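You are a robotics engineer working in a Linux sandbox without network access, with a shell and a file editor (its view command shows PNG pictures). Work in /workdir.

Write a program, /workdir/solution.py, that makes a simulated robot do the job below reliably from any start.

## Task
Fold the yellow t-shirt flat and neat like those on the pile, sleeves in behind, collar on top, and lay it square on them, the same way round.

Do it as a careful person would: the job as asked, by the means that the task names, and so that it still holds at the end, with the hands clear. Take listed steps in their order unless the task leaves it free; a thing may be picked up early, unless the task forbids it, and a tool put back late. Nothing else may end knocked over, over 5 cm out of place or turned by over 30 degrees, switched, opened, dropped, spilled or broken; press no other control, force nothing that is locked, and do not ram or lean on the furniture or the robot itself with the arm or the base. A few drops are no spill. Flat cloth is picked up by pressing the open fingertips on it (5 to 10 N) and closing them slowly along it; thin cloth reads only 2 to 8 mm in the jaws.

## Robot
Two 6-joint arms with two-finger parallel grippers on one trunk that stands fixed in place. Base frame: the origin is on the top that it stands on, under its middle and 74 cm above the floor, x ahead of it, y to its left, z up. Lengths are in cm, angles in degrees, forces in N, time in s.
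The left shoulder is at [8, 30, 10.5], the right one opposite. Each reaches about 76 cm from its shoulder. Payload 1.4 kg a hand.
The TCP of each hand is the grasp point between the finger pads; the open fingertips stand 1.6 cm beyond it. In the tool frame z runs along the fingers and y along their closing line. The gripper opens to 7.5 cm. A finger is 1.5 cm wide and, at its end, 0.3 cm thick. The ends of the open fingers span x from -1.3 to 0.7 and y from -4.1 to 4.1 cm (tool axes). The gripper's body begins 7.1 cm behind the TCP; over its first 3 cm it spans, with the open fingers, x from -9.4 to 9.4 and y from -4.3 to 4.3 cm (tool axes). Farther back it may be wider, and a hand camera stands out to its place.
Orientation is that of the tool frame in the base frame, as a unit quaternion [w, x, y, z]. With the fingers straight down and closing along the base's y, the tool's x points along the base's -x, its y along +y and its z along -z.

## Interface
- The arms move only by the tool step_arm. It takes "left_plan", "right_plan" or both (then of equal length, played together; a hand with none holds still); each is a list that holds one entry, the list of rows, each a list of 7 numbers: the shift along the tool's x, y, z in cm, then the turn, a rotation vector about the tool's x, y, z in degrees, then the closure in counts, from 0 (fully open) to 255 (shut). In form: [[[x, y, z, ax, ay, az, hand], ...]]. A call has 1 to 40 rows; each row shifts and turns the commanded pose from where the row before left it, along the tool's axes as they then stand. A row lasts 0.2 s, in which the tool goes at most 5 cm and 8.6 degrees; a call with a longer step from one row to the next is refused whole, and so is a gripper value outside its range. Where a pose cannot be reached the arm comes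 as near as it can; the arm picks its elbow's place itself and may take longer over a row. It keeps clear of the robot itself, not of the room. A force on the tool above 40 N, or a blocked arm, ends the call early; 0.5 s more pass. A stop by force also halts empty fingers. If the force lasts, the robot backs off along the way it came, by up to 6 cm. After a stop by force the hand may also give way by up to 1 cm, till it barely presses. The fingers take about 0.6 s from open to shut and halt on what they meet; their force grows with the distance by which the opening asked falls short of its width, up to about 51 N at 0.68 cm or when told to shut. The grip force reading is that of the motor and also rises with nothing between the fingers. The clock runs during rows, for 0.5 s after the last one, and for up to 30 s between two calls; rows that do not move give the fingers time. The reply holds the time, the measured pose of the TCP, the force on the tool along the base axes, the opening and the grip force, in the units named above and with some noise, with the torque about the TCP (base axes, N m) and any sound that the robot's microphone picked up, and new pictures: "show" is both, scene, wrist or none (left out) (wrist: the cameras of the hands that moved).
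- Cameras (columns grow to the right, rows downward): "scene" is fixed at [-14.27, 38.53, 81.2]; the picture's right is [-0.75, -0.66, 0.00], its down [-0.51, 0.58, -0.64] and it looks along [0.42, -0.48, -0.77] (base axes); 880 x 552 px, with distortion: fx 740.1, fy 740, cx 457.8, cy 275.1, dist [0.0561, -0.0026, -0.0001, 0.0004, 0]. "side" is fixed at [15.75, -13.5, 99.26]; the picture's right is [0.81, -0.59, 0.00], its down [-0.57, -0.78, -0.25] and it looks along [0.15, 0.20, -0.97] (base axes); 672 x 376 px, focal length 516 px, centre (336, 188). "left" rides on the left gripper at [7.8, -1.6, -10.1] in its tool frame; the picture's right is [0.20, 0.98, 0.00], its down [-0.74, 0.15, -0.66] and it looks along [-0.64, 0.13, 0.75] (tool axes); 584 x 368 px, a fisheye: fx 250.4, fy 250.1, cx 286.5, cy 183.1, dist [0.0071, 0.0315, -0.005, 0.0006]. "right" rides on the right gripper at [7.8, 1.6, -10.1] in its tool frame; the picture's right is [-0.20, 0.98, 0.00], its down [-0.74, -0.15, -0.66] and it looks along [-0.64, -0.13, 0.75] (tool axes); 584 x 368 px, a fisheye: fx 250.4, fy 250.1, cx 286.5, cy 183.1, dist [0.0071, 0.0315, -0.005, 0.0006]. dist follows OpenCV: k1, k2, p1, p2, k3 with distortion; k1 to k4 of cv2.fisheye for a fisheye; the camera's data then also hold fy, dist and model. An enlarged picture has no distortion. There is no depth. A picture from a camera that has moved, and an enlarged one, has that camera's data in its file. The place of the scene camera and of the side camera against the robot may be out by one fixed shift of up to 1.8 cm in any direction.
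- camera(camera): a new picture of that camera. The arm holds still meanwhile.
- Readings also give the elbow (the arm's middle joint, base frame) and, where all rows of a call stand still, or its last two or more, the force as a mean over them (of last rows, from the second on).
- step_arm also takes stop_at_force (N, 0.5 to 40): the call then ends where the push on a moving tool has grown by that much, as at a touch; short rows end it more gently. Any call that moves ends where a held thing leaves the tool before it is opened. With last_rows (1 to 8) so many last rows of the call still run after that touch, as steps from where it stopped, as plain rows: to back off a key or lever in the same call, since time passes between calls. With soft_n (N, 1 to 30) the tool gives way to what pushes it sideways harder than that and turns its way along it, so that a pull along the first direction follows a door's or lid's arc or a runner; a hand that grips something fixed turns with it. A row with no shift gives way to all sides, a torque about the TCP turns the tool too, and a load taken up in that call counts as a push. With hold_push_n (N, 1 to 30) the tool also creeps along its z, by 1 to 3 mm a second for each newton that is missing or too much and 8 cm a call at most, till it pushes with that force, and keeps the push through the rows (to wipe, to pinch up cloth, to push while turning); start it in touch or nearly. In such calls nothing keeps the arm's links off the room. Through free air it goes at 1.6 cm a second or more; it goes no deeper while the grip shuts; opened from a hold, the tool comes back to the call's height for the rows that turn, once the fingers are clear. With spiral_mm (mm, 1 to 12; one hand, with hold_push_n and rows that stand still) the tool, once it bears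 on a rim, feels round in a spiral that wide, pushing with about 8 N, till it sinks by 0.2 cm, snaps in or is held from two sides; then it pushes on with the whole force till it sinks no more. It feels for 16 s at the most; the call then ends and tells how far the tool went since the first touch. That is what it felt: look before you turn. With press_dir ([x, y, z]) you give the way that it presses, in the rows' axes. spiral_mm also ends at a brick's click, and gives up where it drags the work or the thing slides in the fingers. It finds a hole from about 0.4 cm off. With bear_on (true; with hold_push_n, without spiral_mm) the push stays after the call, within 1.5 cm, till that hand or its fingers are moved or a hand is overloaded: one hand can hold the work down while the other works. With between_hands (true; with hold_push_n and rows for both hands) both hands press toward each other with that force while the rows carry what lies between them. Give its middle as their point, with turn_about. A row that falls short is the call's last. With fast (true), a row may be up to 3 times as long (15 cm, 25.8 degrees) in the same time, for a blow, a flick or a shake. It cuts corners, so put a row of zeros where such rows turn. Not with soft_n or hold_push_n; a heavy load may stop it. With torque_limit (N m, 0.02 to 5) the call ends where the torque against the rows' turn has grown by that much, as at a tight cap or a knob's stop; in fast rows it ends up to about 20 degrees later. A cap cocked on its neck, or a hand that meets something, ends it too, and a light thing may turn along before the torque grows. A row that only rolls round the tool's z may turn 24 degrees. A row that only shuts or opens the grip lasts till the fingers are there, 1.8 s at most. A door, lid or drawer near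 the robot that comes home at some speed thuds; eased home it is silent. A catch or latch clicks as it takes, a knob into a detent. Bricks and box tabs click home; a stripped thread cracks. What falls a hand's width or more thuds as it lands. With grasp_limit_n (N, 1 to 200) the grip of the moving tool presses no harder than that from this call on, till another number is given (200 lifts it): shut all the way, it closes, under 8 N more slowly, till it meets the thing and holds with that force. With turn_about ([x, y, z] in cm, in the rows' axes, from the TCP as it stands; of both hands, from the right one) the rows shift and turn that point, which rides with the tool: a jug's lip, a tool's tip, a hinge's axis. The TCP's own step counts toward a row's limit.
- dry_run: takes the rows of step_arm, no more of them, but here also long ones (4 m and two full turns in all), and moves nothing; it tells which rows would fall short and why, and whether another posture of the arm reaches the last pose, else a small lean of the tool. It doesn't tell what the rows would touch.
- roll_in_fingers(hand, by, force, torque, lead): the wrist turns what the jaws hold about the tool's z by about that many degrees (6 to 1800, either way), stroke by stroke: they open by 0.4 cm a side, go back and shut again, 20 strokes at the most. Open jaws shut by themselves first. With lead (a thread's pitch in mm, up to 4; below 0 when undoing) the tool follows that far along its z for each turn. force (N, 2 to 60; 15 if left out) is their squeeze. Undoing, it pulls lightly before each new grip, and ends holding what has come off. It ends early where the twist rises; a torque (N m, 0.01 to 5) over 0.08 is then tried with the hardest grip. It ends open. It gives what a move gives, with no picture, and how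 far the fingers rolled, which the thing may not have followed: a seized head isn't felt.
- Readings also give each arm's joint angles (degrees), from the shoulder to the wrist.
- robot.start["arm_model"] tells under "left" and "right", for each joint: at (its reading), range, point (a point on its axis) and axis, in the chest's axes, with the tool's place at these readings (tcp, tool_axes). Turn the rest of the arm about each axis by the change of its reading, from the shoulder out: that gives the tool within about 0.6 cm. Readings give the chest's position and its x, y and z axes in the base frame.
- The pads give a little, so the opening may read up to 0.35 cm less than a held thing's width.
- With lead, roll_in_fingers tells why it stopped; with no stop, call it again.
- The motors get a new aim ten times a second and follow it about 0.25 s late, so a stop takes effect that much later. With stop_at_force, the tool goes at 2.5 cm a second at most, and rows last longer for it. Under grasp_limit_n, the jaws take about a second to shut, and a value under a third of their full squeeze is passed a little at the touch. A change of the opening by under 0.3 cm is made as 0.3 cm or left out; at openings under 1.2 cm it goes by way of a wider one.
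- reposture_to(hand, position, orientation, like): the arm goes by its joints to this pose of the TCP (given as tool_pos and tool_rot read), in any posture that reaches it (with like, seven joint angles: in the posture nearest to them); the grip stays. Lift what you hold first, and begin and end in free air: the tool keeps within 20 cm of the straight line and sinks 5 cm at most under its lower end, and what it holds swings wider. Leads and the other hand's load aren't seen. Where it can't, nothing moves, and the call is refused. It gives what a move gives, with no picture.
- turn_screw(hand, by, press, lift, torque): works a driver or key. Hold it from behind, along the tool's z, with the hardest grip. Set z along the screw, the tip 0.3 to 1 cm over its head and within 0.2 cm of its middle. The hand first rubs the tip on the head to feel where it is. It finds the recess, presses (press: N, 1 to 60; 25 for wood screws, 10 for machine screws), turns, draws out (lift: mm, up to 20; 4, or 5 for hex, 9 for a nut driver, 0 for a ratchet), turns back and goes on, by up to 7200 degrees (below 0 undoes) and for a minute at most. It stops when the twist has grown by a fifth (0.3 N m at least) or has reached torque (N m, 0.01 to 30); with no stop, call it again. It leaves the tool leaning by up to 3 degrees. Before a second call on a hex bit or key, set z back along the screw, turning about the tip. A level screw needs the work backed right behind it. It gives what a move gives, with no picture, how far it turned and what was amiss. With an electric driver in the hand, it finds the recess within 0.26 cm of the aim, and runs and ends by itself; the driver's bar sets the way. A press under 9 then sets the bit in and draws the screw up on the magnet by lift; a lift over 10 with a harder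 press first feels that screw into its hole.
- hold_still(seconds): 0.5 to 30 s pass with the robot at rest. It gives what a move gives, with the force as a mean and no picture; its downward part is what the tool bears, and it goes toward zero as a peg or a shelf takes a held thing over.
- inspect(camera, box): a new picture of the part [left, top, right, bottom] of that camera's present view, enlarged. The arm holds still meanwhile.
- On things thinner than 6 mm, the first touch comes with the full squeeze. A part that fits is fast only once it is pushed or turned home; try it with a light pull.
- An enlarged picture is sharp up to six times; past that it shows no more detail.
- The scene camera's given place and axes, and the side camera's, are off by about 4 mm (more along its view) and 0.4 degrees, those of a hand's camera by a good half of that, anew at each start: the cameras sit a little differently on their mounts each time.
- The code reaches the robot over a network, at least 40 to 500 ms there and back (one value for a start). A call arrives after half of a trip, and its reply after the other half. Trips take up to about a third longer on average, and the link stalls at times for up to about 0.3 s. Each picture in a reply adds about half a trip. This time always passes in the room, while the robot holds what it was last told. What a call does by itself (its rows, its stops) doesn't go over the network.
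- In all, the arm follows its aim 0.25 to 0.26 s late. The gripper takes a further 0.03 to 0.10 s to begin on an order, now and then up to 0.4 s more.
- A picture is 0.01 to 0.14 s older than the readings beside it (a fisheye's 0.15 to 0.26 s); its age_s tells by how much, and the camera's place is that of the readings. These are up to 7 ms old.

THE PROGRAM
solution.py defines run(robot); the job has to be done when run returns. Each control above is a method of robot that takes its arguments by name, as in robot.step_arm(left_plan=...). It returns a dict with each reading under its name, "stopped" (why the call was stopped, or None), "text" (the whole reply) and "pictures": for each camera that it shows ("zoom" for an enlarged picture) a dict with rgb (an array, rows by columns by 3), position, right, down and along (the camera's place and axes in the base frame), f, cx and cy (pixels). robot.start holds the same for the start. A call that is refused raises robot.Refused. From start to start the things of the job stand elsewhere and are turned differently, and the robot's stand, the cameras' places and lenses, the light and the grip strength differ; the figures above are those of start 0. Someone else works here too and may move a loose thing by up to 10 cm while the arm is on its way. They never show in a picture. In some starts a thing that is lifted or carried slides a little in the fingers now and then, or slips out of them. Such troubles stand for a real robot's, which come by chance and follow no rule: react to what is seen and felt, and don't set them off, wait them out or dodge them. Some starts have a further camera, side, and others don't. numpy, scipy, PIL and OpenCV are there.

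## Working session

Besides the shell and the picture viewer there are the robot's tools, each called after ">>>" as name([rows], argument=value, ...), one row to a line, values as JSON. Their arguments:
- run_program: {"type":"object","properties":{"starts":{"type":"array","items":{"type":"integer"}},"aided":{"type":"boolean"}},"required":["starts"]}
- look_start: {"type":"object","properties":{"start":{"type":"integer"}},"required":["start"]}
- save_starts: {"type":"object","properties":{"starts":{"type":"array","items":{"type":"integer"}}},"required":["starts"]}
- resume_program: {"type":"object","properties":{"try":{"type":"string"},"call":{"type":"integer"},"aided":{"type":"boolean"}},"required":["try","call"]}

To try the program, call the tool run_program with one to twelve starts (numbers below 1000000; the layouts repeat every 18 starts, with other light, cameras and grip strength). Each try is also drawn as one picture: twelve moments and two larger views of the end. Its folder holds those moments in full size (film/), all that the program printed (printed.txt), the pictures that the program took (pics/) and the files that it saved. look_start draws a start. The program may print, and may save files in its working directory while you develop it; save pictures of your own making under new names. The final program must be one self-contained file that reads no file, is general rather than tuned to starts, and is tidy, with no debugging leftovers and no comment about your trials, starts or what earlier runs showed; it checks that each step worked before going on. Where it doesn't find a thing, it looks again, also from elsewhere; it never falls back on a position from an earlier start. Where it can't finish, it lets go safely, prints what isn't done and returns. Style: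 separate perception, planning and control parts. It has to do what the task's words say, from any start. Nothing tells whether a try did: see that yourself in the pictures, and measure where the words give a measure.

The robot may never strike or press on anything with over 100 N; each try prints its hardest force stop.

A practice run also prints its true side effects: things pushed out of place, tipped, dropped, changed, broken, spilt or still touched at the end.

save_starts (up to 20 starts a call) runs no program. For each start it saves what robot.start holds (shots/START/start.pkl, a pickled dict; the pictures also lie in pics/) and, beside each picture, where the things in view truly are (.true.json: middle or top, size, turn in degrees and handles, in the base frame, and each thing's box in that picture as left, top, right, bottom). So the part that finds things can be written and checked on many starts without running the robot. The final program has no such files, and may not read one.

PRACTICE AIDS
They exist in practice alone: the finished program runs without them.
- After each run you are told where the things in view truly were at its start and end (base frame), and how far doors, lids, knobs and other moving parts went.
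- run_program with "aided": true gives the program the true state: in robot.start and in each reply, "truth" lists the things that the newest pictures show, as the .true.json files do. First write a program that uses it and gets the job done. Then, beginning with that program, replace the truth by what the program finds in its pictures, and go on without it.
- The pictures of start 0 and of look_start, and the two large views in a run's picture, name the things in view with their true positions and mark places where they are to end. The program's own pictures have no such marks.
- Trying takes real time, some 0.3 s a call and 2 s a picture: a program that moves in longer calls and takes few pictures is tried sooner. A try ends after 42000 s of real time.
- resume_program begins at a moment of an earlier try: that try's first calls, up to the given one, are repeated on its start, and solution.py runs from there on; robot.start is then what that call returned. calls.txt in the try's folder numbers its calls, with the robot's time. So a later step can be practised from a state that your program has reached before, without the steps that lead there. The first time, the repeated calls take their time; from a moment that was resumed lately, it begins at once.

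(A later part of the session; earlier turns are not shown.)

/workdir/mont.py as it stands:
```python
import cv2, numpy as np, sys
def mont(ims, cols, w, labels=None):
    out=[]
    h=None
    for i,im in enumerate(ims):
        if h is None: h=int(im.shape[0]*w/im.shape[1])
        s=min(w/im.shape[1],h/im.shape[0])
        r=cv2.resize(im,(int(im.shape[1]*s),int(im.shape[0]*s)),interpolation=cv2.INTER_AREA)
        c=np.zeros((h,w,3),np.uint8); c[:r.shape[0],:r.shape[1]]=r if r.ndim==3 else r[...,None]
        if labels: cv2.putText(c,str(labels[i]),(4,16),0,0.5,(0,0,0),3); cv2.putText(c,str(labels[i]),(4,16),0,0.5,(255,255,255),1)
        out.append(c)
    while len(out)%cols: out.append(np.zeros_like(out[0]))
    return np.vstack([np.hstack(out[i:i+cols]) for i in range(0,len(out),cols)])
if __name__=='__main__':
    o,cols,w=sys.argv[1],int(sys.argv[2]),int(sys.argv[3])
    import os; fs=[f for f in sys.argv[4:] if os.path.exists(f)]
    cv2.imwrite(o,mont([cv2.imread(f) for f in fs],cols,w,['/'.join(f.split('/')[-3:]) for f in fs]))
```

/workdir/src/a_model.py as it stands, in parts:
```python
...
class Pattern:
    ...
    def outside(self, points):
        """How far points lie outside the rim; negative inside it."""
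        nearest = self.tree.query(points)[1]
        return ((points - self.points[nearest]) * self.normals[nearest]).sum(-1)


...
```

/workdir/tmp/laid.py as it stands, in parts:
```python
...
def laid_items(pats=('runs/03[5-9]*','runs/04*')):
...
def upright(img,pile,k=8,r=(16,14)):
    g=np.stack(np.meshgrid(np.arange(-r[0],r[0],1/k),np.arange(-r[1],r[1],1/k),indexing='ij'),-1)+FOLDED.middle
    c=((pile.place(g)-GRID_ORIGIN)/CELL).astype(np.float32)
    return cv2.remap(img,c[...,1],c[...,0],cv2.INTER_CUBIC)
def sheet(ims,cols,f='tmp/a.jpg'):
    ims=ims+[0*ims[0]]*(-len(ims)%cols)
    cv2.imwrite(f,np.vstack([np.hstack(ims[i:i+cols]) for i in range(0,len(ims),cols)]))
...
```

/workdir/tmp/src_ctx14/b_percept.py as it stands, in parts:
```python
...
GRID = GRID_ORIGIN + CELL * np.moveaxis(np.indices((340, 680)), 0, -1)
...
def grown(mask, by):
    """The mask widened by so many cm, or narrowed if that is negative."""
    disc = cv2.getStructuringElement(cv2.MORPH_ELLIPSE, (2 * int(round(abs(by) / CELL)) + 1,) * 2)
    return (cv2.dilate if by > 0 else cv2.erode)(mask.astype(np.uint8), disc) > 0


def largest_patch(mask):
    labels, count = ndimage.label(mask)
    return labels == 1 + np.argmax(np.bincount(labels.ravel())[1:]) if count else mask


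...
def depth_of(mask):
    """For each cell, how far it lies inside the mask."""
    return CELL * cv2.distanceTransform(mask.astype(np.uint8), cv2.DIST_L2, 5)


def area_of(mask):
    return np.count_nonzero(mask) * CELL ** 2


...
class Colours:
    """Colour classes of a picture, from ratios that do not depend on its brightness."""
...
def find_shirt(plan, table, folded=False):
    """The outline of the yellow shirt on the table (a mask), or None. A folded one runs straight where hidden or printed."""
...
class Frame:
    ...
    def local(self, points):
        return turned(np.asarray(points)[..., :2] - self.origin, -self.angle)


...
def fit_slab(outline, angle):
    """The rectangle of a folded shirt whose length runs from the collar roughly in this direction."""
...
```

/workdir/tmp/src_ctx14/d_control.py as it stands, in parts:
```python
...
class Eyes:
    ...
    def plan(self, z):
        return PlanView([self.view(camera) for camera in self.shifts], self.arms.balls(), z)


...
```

```bash
cd /workdir && cut -c1-330 runs/044_start7/log.txt | grep -v picture; python mont.py tmp/a.jpg 2 700 runs/044_start7/h*.jpg runs/044_start7/film/11*
```

```text
      truth pile [14.0, 50.5, 3.1] 65.0
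      truth [[19.7, 15.4, 2.4], [19.1, 16.0, 0.1], [17.9, 9.9, 0.1], [15.8, 24.2, 0.1]] neck [12.2, 15.0, 0.5] open 0.18 top 10.9
t=2.9 rows 2 sim 2.9 real 1 
    left aim [ 31.   42.   14.  -10.    0.    0.    4.5] err [ 0.6 -0.1  0.3] w 4.52 F [1.0, 1.7, 2.1]
    right aim [ 31.  -42.   14.   10.    0.    0.    4.5] err [0.2 0.2 0.2] w 4.52 F [2.5, -1.6, 1.5]
t=4.8 rows 2 sim 1.9 real 1 
    left aim [ 24.2  29.8  10.  -25.    0.    0.    0. ] err [-0.6  0.1  0.4] w 0.0 F [0.9, -0.8, 1.0]
PLAN 9 -11.5 tilt [0.] slack [8.6] room [4.9]
t=6.5 rows 5 sim 1.7 real 1 
    left aim [ 17.3  36.3  10.  -25.    0.    0.    0. ] err [ 0.6 -0.1  0.1] w 0.0 F [0.6, 0.3, 0.5]
PLAN 5 -11.5 tilt [0.] slack [5.4] room [3.1]
t=7.6 rows 2 sim 1.1 real 1 
    left aim [ 13.7  38.   10.  -25.    0.    0.    0. ] err [0.4 0.1 0.2] w 0.0 F [2.1, -0.2, 1.0]
PLAN 1.4 -11.5 tilt [4.5] slack [4.1] room [2.5]
t=9.0 rows 2 sim 1.4 real 1 
    left aim [ 10.4  39.5  10.  -25.    0.    0.    0. ] err [0.4 0.1 0.2] w 0.0 F [0.1, 1.1, 2.1]
== h 1 y-11.5 tip [10.8 39.5 10.2] 0.0
PLAN -2 -11.5 tilt [9.] slack [4.1] room [1.6]
t=10.4 rows 2 sim 1.4 real 1 
    left aim [  7.3  40.9  10.  -25.    0.    0.    0. ] err [0.5 0.1 0.2] w 0.0 F [1.1, -0.6, 0.9]
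t=11.7 rows 3 sim 1.3 real 1 
    left aim [  8.8  44.1  13.  -25.    0.    0.    0. ] err [-0.1 -0.3 -0.4] w 0.0 F [0.3, -1.1, -1.7]
t=13.3 rows 4 sim 1.6 real 1 
    left aim [ 31.   42.   14.  -10.    0.    0.    4.5] err [-0.3  0.3 -0. ] w 4.52 F [-1.5, -0.5, -1.3]
t=14.5 rows 2 sim 1.2 real 1 
    left aim [ 24.2  29.8  10.  -25.    0.    0.    0. ] err [-0.9  0.   0.5] w 0.0 F [0.1, -0.4, 1.2]
PLAN 9 -12.5 tilt [0.] slack [7.9] room [4.2]
t=16.3 rows 5 sim 1.8 real 1 
    left aim [ 16.9  35.4  10.  -25.    0.    0.    0. ] err [ 0.4 -0.   0.1] w 0.0 F [1.4, 0.6, 0.6]
PLAN 5 -12.5 tilt [0.] slack [4.3] room [2.2]
t=17.4 rows 2 sim 1.1 real 1 
    left aim [ 13.2  37.1  10.  -25.    0.    0.    0. ] err [0.6 0.1 0.1] w 0.0 F [1.8, -0.2, 0.9]
PLAN 1.4 -12.5 tilt [96.] slack [4.4] room [-5.5]
t=18.8 rows 6 sim 1.4 real 1  left hand out of reach, approached as far as the arm can: row 3 (row 3: the arm would meet the robot's body; short by 0.5 cm and 17.0 degrees)
    left aim [ 10.   38.6  10.  -25.    0.    0.    0. ] err [ 0.9 -0.4  0.1] w 0.0 F [0.6, 0.9, 0.8]
TROUBLE a pose was out of reach
t=19.8 rows 7 sim 1.0 real 0  left hand out of reach, approached as far as the arm can: row 1 (row 1: the arm would meet the robot's body; short by 0.5 cm and 25.0 degrees)
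    left aim [ 31.   42.   14.  -10.    0.    0.    4.5] err [-20.3  -3.7  -3.8] w 0.0 F [0.6, 1.2, 1.7]
t=21.3 rows 14 sim 1.5 real 1  left hand out of reach, approached as far as the arm can: row 1 (row 1: the arm would meet the robot's body; short by 0.6 cm and 25.0 degrees)
    left aim [ 31.   42.   14.  -10.    0.    0.    4.5] err [-20.3  -3.7  -3.9] w 1.79 F [1.2, 1.7, 2.1]
t=22.3 rows 14 sim 1.0 real 1  left hand out of reach, approached as far as the arm can: row 1 (row 1: the arm would meet the robot's body; short by 0.5 cm and 25.0 degrees)
    left aim [ 31.   42.   14.  -10.    0.    0.    4.5] err [-20.3  -3.7  -3.9] w 1.79 F [2.0, 0.7, 1.5]
```

View /workdir/tmp/a.jpg

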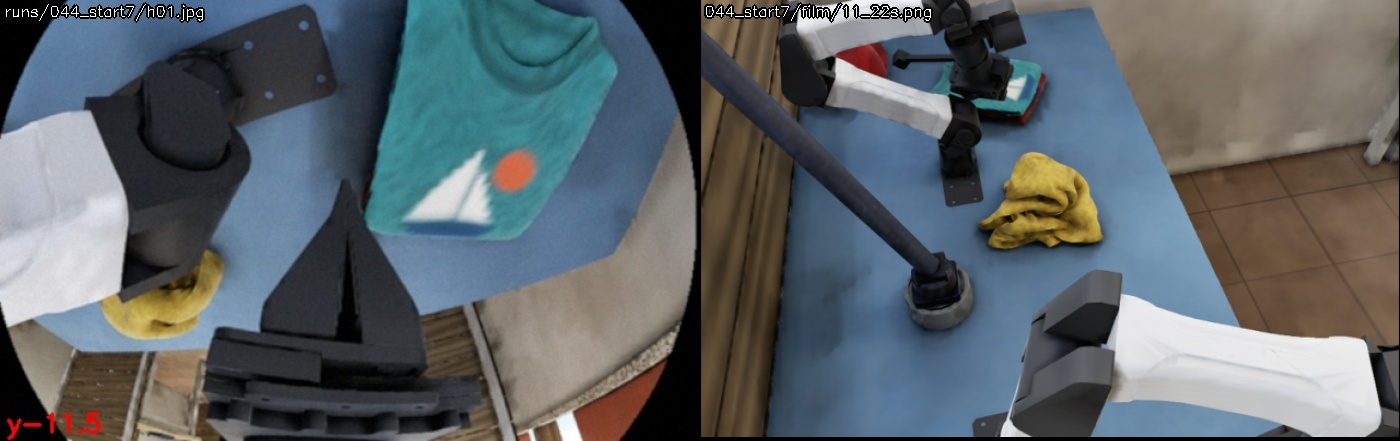

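```bash
cd /workdir && cat tmp/laid.py; python tmp/res.py 043 > /dev/null
```

```text
exec(open('devlib.py').read())
import re
class PV: pass
def laid_items(pats=('runs/03[5-9]*','runs/04*')):
    for d in sorted(sum((glob.glob(p) for p in pats),[])):
        if not os.path.exists(d+'/log.txt'): continue
        L=open(d+'/log.txt').read().split('\n')
        for i,l in enumerate(L):
            m=re.match(r'== (s\d+) laid \[\s*(\S+)\s+(\S+?)\s*\] (\S+)',l)
            if not m: continue
            v=list(map(float,re.findall(r'-?\d+\.?\d*',L[i-1]))); s=Slab(np.array(v[:2]),v[2],v[7],v[8])
            ang=s.angle-float(m[4]); pile=Slab(np.zeros(2),0).moved(s.middle()-turned([float(m[2]),float(m[3])],ang),ang)
            z=np.load(f'{d}/{m[1]}.npz'); p=PV(); p.rgb,p.seen,p.z=z['rgb'],z['seen'],5.8
            yield d[5:].replace('_start','/')+m[1],p,pile,L[i+1]
def upright(img,pile,k=8,r=(16,14)):
    g=np.stack(np.meshgrid(np.arange(-r[0],r[0],1/k),np.arange(-r[1],r[1],1/k),indexing='ij'),-1)+FOLDED.middle
    c=((pile.place(g)-GRID_ORIGIN)/CELL).astype(np.float32)
    return cv2.remap(img,c[...,1],c[...,0],cv2.INTER_CUBIC)
def sheet(ims,cols,f='tmp/a.jpg'):
    ims=ims+[0*ims[0]]*(-len(ims)%cols)
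    cv2.imwrite(f,np.vstack([np.hstack(ims[i:i+cols]) for i in range(0,len(ims),cols)]))
def label(im,t,y=12): cv2.putText(im,t,(2,y),0,.42,(0,0,0),3); cv2.putText(im,t,(2,y),0,.42,(255,255,255),1); return im
if __name__=='__main__' and sys.argv[0].endswith('laid.py'):
    ims=[label(upright(p.rgb[...,::-1].copy(),pile),n) for n,p,pile,_ in laid_items()]
    print(len(ims)); sheet(ims,8)
```

View /workdir/tmp/a.jpg

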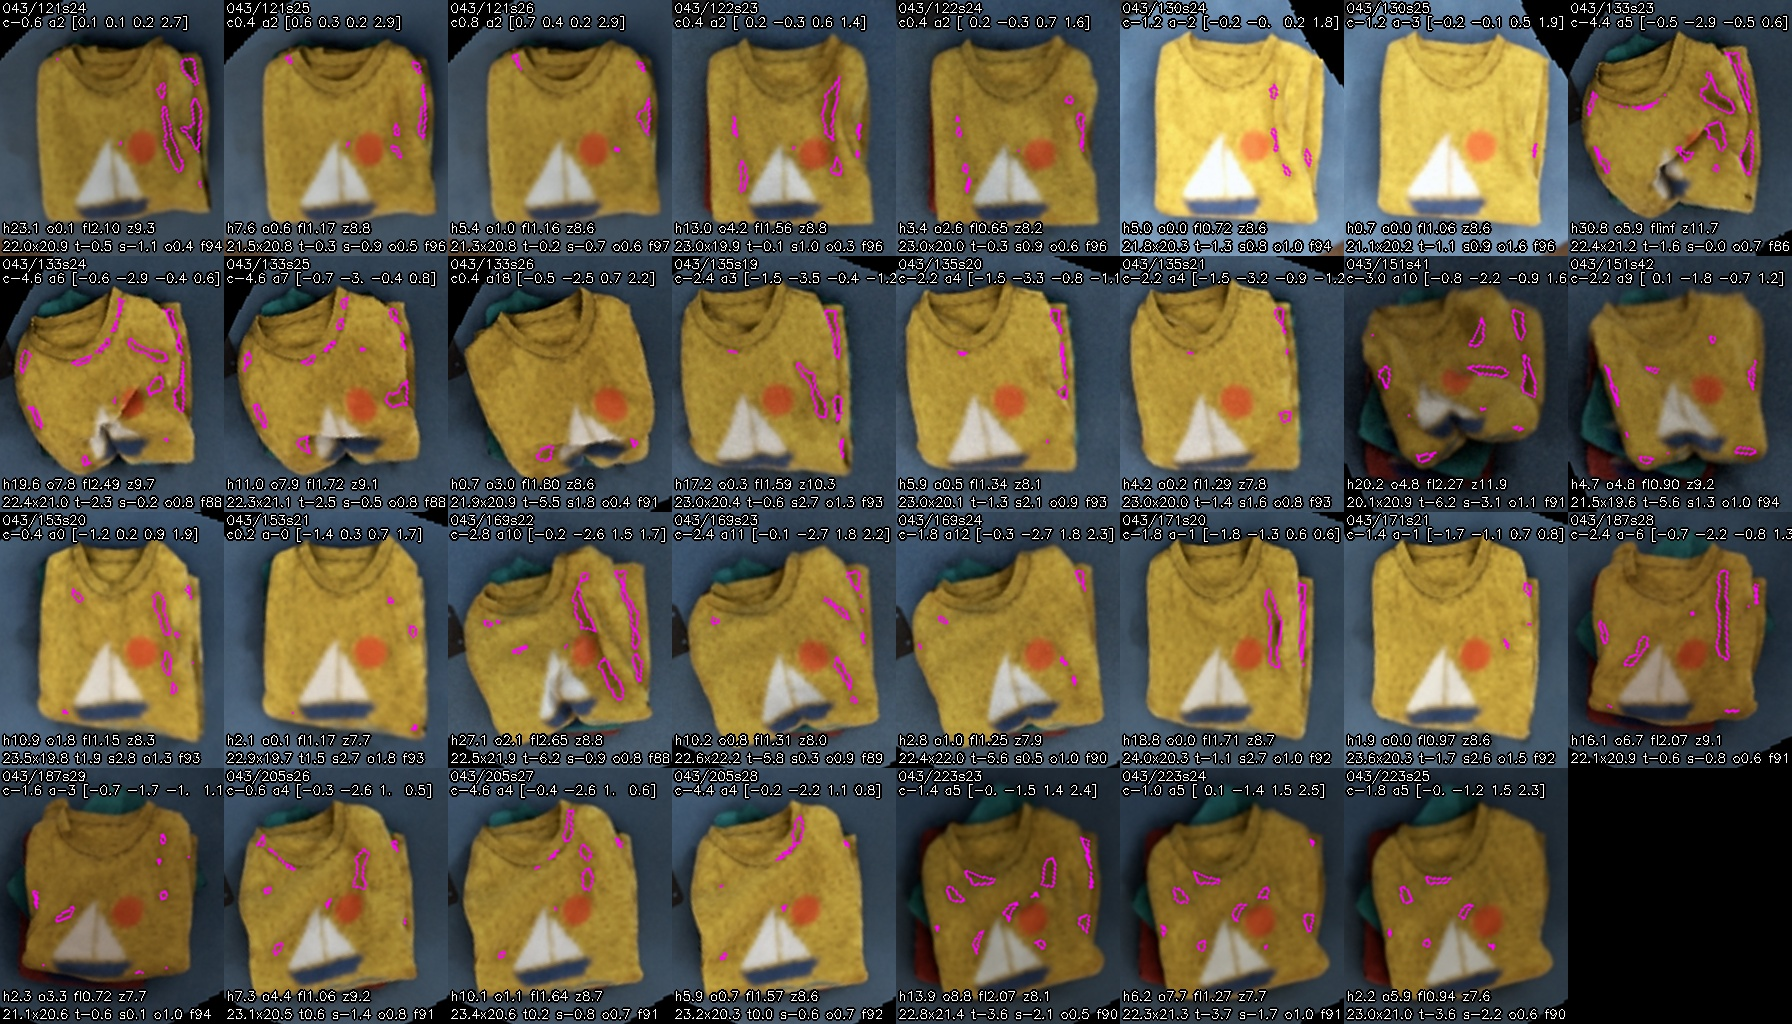

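```bash
cd /workdir && cat > tmp/q3.py <<'E'
exec(open('tmp/laid.py').read())
import ast
ims=[]
for n,p,pile,tr in laid_items():
    o=find_shirt(p,pile.outside(GRID)<16,folded=True)
    if o is None: continue
    s=fit_slab(o,pile.angle)
    teal=grown(Colours(p.rgb).teal&p.seen&(pile.outside(GRID)<10),-0.25)&~o.mask
    dist=depth_of(~o.mask)
    cells=s.local(GRID[o.mask]); q=np.quantile(cells,[0,0.03,0.97,1],axis=0); st=np.r_[q[1]-q[0],q[3]-q[2]]-0.03*np.tile(np.ptp(cells,axis=0),2)
    print(n,f'ov {s.overhang:.1f} stick',st,f'teal {area_of(teal):.1f} max {dist[teal].max() if teal.any() else 0:.1f} out {s.outside(GRID[teal]).max() if teal.any() else 0:.1f} tp {s.taper:.1f} sk {s.skew:.1f} fill {s.fill:.2f}')
    if '130s25' in n or '153s21' in n or '187s29' in n or '121s26' in n:
        im=p.rgb[...,::-1].copy(); im[o.mask&~grown(o.mask,-0.25)]=(255,0,255); im[teal]=(0,255,0); ims.append(upright(im,pile,14))
sheet(ims,4)
E
python tmp/q3.py
```

```text
035/47s06 ov 1.9 stick [1.1 0.5 1.8 0.5] teal 3.6 max 1.0 out 0.9 tp -3.1 sk 4.2 fill 0.93
036/47s06 ov 1.2 stick [1.5 0.4 1.  0.5] teal 40.8 max 3.4 out 2.5 tp 2.1 sk 2.3 fill 0.92
036/47s07 ov 1.3 stick [1.4 0.4 1.  0.4] teal 40.2 max 3.4 out 2.5 tp 2.0 sk 2.3 fill 0.92
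036/47s08 ov 0.5 stick [1.6 0.4 0.5 0.4] teal 29.0 max 3.1 out 2.6 tp -0.5 sk 1.0 fill 0.93
036/47s09 ov 0.6 stick [1.5 0.4 0.1 0.7] teal 14.5 max 3.1 out 1.3 tp -2.7 sk 0.1 fill 0.93
037/47s05 ov 2.1 stick [0.9 0.9 0.6 1.1] teal 30.4 max 3.9 out 1.9 tp 12.5 sk 5.6 fill 0.85
038/47s06 ov 1.1 stick [1.1 0.3 1.  0.8] teal 122.6 max 7.4 out 6.1 tp -1.1 sk 2.6 fill 0.92
038/47s07 ov 0.3 stick [1.4 0.4 0.4 0.4] teal 65.5 max 5.5 out 3.8 tp -1.9 sk -0.9 fill 0.91
038/47s08 ov 0.8 stick [1.5 0.6 0.6 0.8] teal 30.9 max 4.3 out 2.7 tp -5.1 sk -1.5 fill 0.91
038/47s09 ov 0.7 stick [1.4 0.5 0.7 0.6] teal 14.4 max 3.0 out 1.5 tp -4.4 sk -1.9 fill 0.90
039/55s21 ov 0.4 stick [1.4 0.3 0.2 0.4] teal 1.6 max 1.2 out 0.4 tp -1.6 sk -0.5 fill 0.93
039/61s19 ov 0.7 stick [0.7 1.  0.5 0.4] teal 11.1 max 2.2 out 1.1 tp -3.8 sk -1.5 fill 0.93
040/72s34 ov 0.8 stick [0.9 0.4 0.2 0.7] teal 5.8 max 1.4 out 1.4 tp -2.4 sk 0.6 fill 0.96
040/74s25 ov 0.3 stick [1.  0.3 0.1 0.4] teal 0.0 max 0.0 out 0.0 tp 0.1 sk 0.3 fill 0.93
040/75s22 ov 1.5 stick [1.1 0.4 0.9 0.4] teal 0.0 max 0.0 out 0.0 tp 0.5 sk 1.0 fill 0.93
040/77s33 ov 0.7 stick [0.8 0.4 0.1 0.8] teal 5.4 max 1.2 out 0.8 tp -3.3 sk -0.0 fill 0.96
040/79s23 ov 1.4 stick [1.1 1.2 0.5 0.5] teal 9.4 max 2.2 out -1.2 tp 2.4 sk -2.2 fill 0.87
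040/83s20 ov 1.2 stick [0.9 0.2 1.2 0.8] teal 0.0 max 0.0 out 0.0 tp -0.7 sk 2.4 fill 0.94
040/99s31 ov 1.0 stick [1.5 0.2 0.8 0.3] teal 0.0 max 0.0 out 0.0 tp -0.7 sk 2.2 fill 0.91
041/102s20 ov 0.7 stick [1.1 0.3 0.1 0.7] teal 0.1 max 0.5 out 0.3 tp 1.8 sk 0.3 fill 0.95
041/102s21 ov 0.6 stick [1.1 0.2 0.1 0.6] teal 0.6 max 0.8 out 0.5 tp 1.2 sk 0.3 fill 0.96
041/102s22 ov 0.6 stick [1.2 0.3 0.6 0.3] teal 36.4 max 2.6 out 2.2 tp -0.9 sk 2.2 fill 0.92
041/102s23 ov 1.7 stick [0.6 0.6 1.  1.2] teal 172.4 max 11.1 out 12.5 tp -11.2 sk -5.7 fill 0.83
041/103s20 ov 0.5 stick [1.1 0.1 0.4 0.4] teal 66.9 max 4.2 out 4.5 tp 1.2 sk -1.6 fill 0.93
041/103s21 ov 0.6 stick [1.2 0.2 0.5 0.3] teal 67.6 max 4.3 out 4.5 tp 1.6 sk -1.5 fill 0.93
041/103s22 ov 0.6 stick [1.1 0.2 0.5 0.3] teal 67.6 max 4.2 out 4.5 tp 1.7 sk -1.6 fill 0.93
041/103s23 ov 0.6 stick [1.2 0.5 0.5 0.4] teal 74.4 max 4.6 out 4.9 tp 2.0 sk -1.4 fill 0.92
041/104s21 ov 1.1 stick [1.  0.3 0.9 0.2] teal 2.8 max 1.0 out 0.9 tp 0.1 sk 2.4 fill 0.94
041/104s22 ov 0.9 stick [0.9 0.3 0.9 0.3] teal 1.6 max 1.0 out 0.8 tp -0.4 sk 1.8 fill 0.94
041/104s23 ov 1.0 stick [0.9 0.3 0.8 0.3] teal 0.8 max 0.9 out 0.7 tp -0.6 sk 2.0 fill 0.95
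041/104s24 ov 1.7 stick [1.6 0.6 1.3 0.7] teal 5.9 max 2.6 out -0.3 tp -3.2 sk 5.3 fill 0.88
041/106s24 ov 0.4 stick [2.2 0.4 0.2 0.4] teal 0.0 max 0.0 out 0.0 tp -0.3 sk -0.9 fill 0.88
041/106s25 ov 0.4 stick [1.8 0.4 0.1 0.4] teal 0.0 max 0.0 out 0.0 tp -0.2 sk -0.4 fill 0.91
041/106s26 ov 0.3 stick [1.3 0.3 0.1 0.3] teal 0.0 max 0.0 out 0.0 tp -0.4 sk -0.1 fill 0.93
041/106s27 ov 0.5 stick [1.5 0.1 0.8 0.6] teal 27.9 max 3.2 out 2.6 tp -3.3 sk 2.6 fill 0.90
041/115s25 ov 0.9 stick [1.5 0.8 0.4 0.9] teal 1.8 max 1.4 out -0.8 tp -2.6 sk 0.2 fill 0.91
041/115s26 ov 0.7 stick [1.1 0.7 0.4 0.6] teal 2.1 max 1.4 out -0.1 tp -2.8 sk 1.0 fill 0.93
041/115s27 ov 1.5 stick [1.4 0.8 1.3 0.9] teal 23.9 max 3.1 out 1.5 tp -9.1 sk -5.9 fill 0.87
041/115s28 ov 1.5 stick [1.2 0.5 1.6 0.4] teal 110.1 max 8.2 out 8.8 tp -6.1 sk 3.7 fill 0.85
041/92s22 ov 1.6 stick [1.6 1.  0.8 0.9] teal 0.0 max 0.0 out 0.0 tp 6.2 sk 2.8 fill 0.88
041/92s23 ov 1.8 stick [1.6 0.9 1.1 0.8] teal 0.0 max 0.0 out 0.0 tp 5.4 sk 2.7 fill 0.87
041/92s24 ov 1.5 stick [1.5 1.  1.2 0.7] teal 0.0 max 0.0 out 0.0 tp 6.0 sk 2.8 fill 0.85
041/92s25 ov 1.7 stick [1.  0.5 1.4 0.6] teal 56.5 max 6.4 out 7.1 tp 3.4 sk -3.3 fill 0.87
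041/93s26 ov 1.1 stick [1.5 0.3 0.7 0.4] teal 0.0 max 0.0 out 0.0 tp -0.3 sk 1.6 fill 0.92
041/93s27 ov 1.0 stick [1.4 0.2 0.7 0.3] teal 0.0 max 0.0 out 0.0 tp -0.4 sk 1.2 fill 0.92
041/93s28 ov 0.4 stick [1.1 0.2 0.4 0.4] teal 0.0 max 0.0 out 0.0 tp 0.1 sk -1.1 fill 0.95
041/93s29 ov 1.4 stick [1.1 1.4 0.7 0.6] teal 43.2 max 4.4 out 3.1 tp -8.5 sk 2.3 fill 0.86
043/121s24 ov 0.4 stick [1.  0.3 0.4 0.4] teal 0.1 max 0.8 out 0.3 tp -0.5 sk -1.1 fill 0.94
043/121s25 ov 0.5 stick [0.8 0.2 0.4 0.3] teal 0.3 max 0.7 out 0.6 tp -0.3 sk -0.9 fill 0.96
043/121s26 ov 0.6 stick [0.7 0.2 0.5 0.3] teal 0.3 max 0.7 out 0.6 tp -0.2 sk -0.7 fill 0.97
043/122s23 ov 0.3 stick [0.9 0.2 0.3 0.3] teal 0.0 max 0.0 out 0.0 tp -0.1 sk 1.0 fill 0.96
043/122s24 ov 0.6 stick [1.  0.3 0.3 0.6] teal 0.0 max 0.0 out 0.0 tp -0.3 sk 0.9 fill 0.96
043/130s24 ov 1.0 stick [0.8 0.3 0.7 0.2] teal 0.0 max 0.0 out 0.0 tp -1.3 sk 0.8 fill 0.94
043/130s25 ov 1.6 stick [0.8 0.3 0.7 0.2] teal 0.0 max 0.0 out 0.0 tp -1.1 sk 0.9 fill 0.96
043/133s23 ov 0.7 stick [1.8 0.8 0.5 0.3] teal 7.7 max 2.4 out 0.2 tp -1.6 sk -0.0 fill 0.86
043/133s24 ov 0.8 stick [1.7 0.8 0.2 0.4] teal 7.4 max 2.5 out 0.4 tp -2.3 sk -0.2 fill 0.88
043/133s25 ov 0.8 stick [1.7 0.9 0.3 0.4] teal 7.9 max 2.5 out 0.5 tp -2.5 sk -0.5 fill 0.88
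043/133s26 ov 0.4 stick [0.8 0.5 0.6 0.6] teal 10.9 max 2.7 out 2.1 tp -5.5 sk 1.8 fill 0.91
043/135s19 ov 1.3 stick [1.  0.5 1.2 0.2] teal 0.0 max 0.0 out 0.0 tp -0.6 sk 2.7 fill 0.93
043/135s20 ov 0.9 stick [1.  0.5 0.9 0.3] teal 0.0 max 0.0 out 0.0 tp -1.3 sk 2.1 fill 0.93
043/135s21 ov 0.8 stick [1.1 0.5 0.7 0.3] teal 0.0 max 0.0 out 0.0 tp -1.4 sk 1.6 fill 0.93
043/151s41 ov 1.1 stick [0.5 1.  1.  0.8] teal 20.8 max 4.0 out 3.3 tp -6.2 sk -3.1 fill 0.91
043/151s42 ov 1.0 stick [0.5 1.  0.5 0.9] teal 23.2 max 4.5 out 3.9 tp -5.6 sk 1.3 fill 0.94
043/153s20 ov 1.3 stick [1.2 0.4 1.  0.4] teal 0.4 max 0.5 out 0.1 tp 1.9 sk 2.8 fill 0.93
043/153s21 ov 1.8 stick [1.2 0.3 1.5 0.2] teal 0.4 max 0.8 out 0.2 tp 1.5 sk 2.7 fill 0.93
043/169s22 ov 0.8 stick [1.7 0.9 0.3 0.8] teal 7.7 max 2.1 out -0.3 tp -6.2 sk -0.9 fill 0.88
043/169s23 ov 0.9 stick [1.5 0.9 0.2 1. ] teal 7.5 max 2.4 out 0.3 tp -5.8 sk 0.3 fill 0.89
043/169s24 ov 1.0 stick [1.3 1.  0.2 1. ] teal 6.8 max 2.2 out 0.4 tp -5.6 sk 0.5 fill 0.90
043/171s20 ov 1.0 stick [1.2 0.4 0.9 0.3] teal 0.0 max 0.0 out 0.0 tp -1.1 sk 2.7 fill 0.92
043/171s21 ov 1.5 stick [1.1 0.4 1.4 0.4] teal 0.0 max 0.0 out 0.0 tp -1.7 sk 2.6 fill 0.92
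043/187s28 ov 0.6 stick [1.4 0.7 0.5 0.4] teal 19.9 max 3.6 out 2.0 tp -0.6 sk -0.8 fill 0.91
043/187s29 ov 1.0 stick [1.1 0.6 0.8 0.3] teal 20.2 max 3.6 out 2.3 tp -0.6 sk 0.1 fill 0.94
043/205s26 ov 0.8 stick [1.6 0.6 0.4 0.3] teal 5.7 max 1.8 out -0.1 tp 0.6 sk -1.4 fill 0.91
043/205s27 ov 0.7 stick [1.6 0.7 0.2 0.3] teal 6.2 max 1.8 out -0.0 tp 0.2 sk -0.8 fill 0.91
043/205s28 ov 0.7 stick [1.5 0.6 0.2 0.2] teal 6.7 max 2.0 out 0.1 tp 0.0 sk -0.6 fill 0.92
043/223s23 ov 0.5 stick [1.5 0.6 0.6 0.6] teal 20.1 max 3.8 out 2.9 tp -3.6 sk -2.1 fill 0.90
043/223s24 ov 1.0 stick [1.5 0.6 0.9 0.6] teal 22.1 max 4.0 out 2.9 tp -3.7 sk -1.7 fill 0.91
043/223s25 ov 0.6 stick [1.7 0.7 0.6 0.6] teal 23.8 max 4.2 out 2.9 tp -3.6 sk -2.2 fill 0.90
```

View /workdir/tmp/a.jpg

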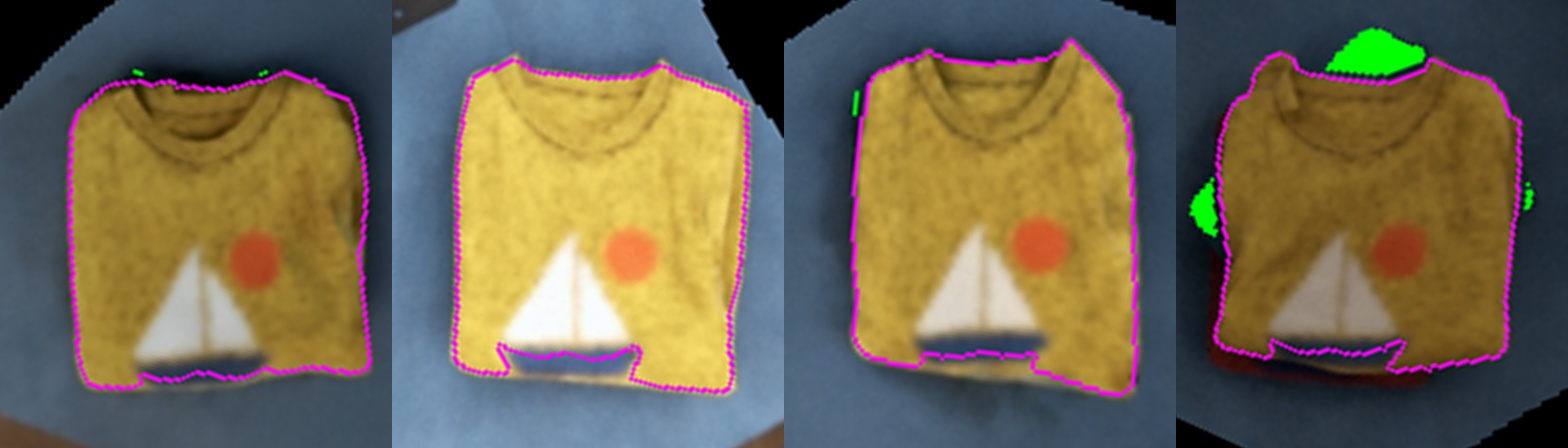

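```bash
cd /workdir && cat > tmp/q4.py <<'E'
exec(open('tmp/laid.py').read())
ims=[]
for n,p,pile,tr in laid_items(('runs/043_start130','runs/043_start187')):
    if 's25' not in n and 's29' not in n: continue
    table=pile.outside(GRID)<16; plan=p
    colours = Colours(plan.rgb)
    core = grown(grown(colours.yellow & plan.seen & table, -0.25), 0.25)
    core &= largest_patch(grown(core, 1.5))
    core = ndimage.binary_propagation(core, mask=colours.yellow & plan.seen & grown(table, 4))
    filled = ndimage.binary_fill_holes(core | (grown(core, 0.25) & colours.warm & table))
    bright = colours.value > 0.75 * np.median(colours.value[core])
    ink = (colours.pale & bright | colours.orange) & plan.seen & grown(grown(filled, 4), -4)
    ink = grown(grown(ink, -0.25), 0.25) & grown(table, -0.5)
    for m in (filled,colours.pale&bright,ink,grown(ink & colours.pale, 5)):
        im=p.rgb[...,::-1].copy(); im[m]=(0,255,0); ims.append(upright(im,pile,10))
sheet(ims,4)
E
python tmp/q4.py
```

```text
(no output)
```

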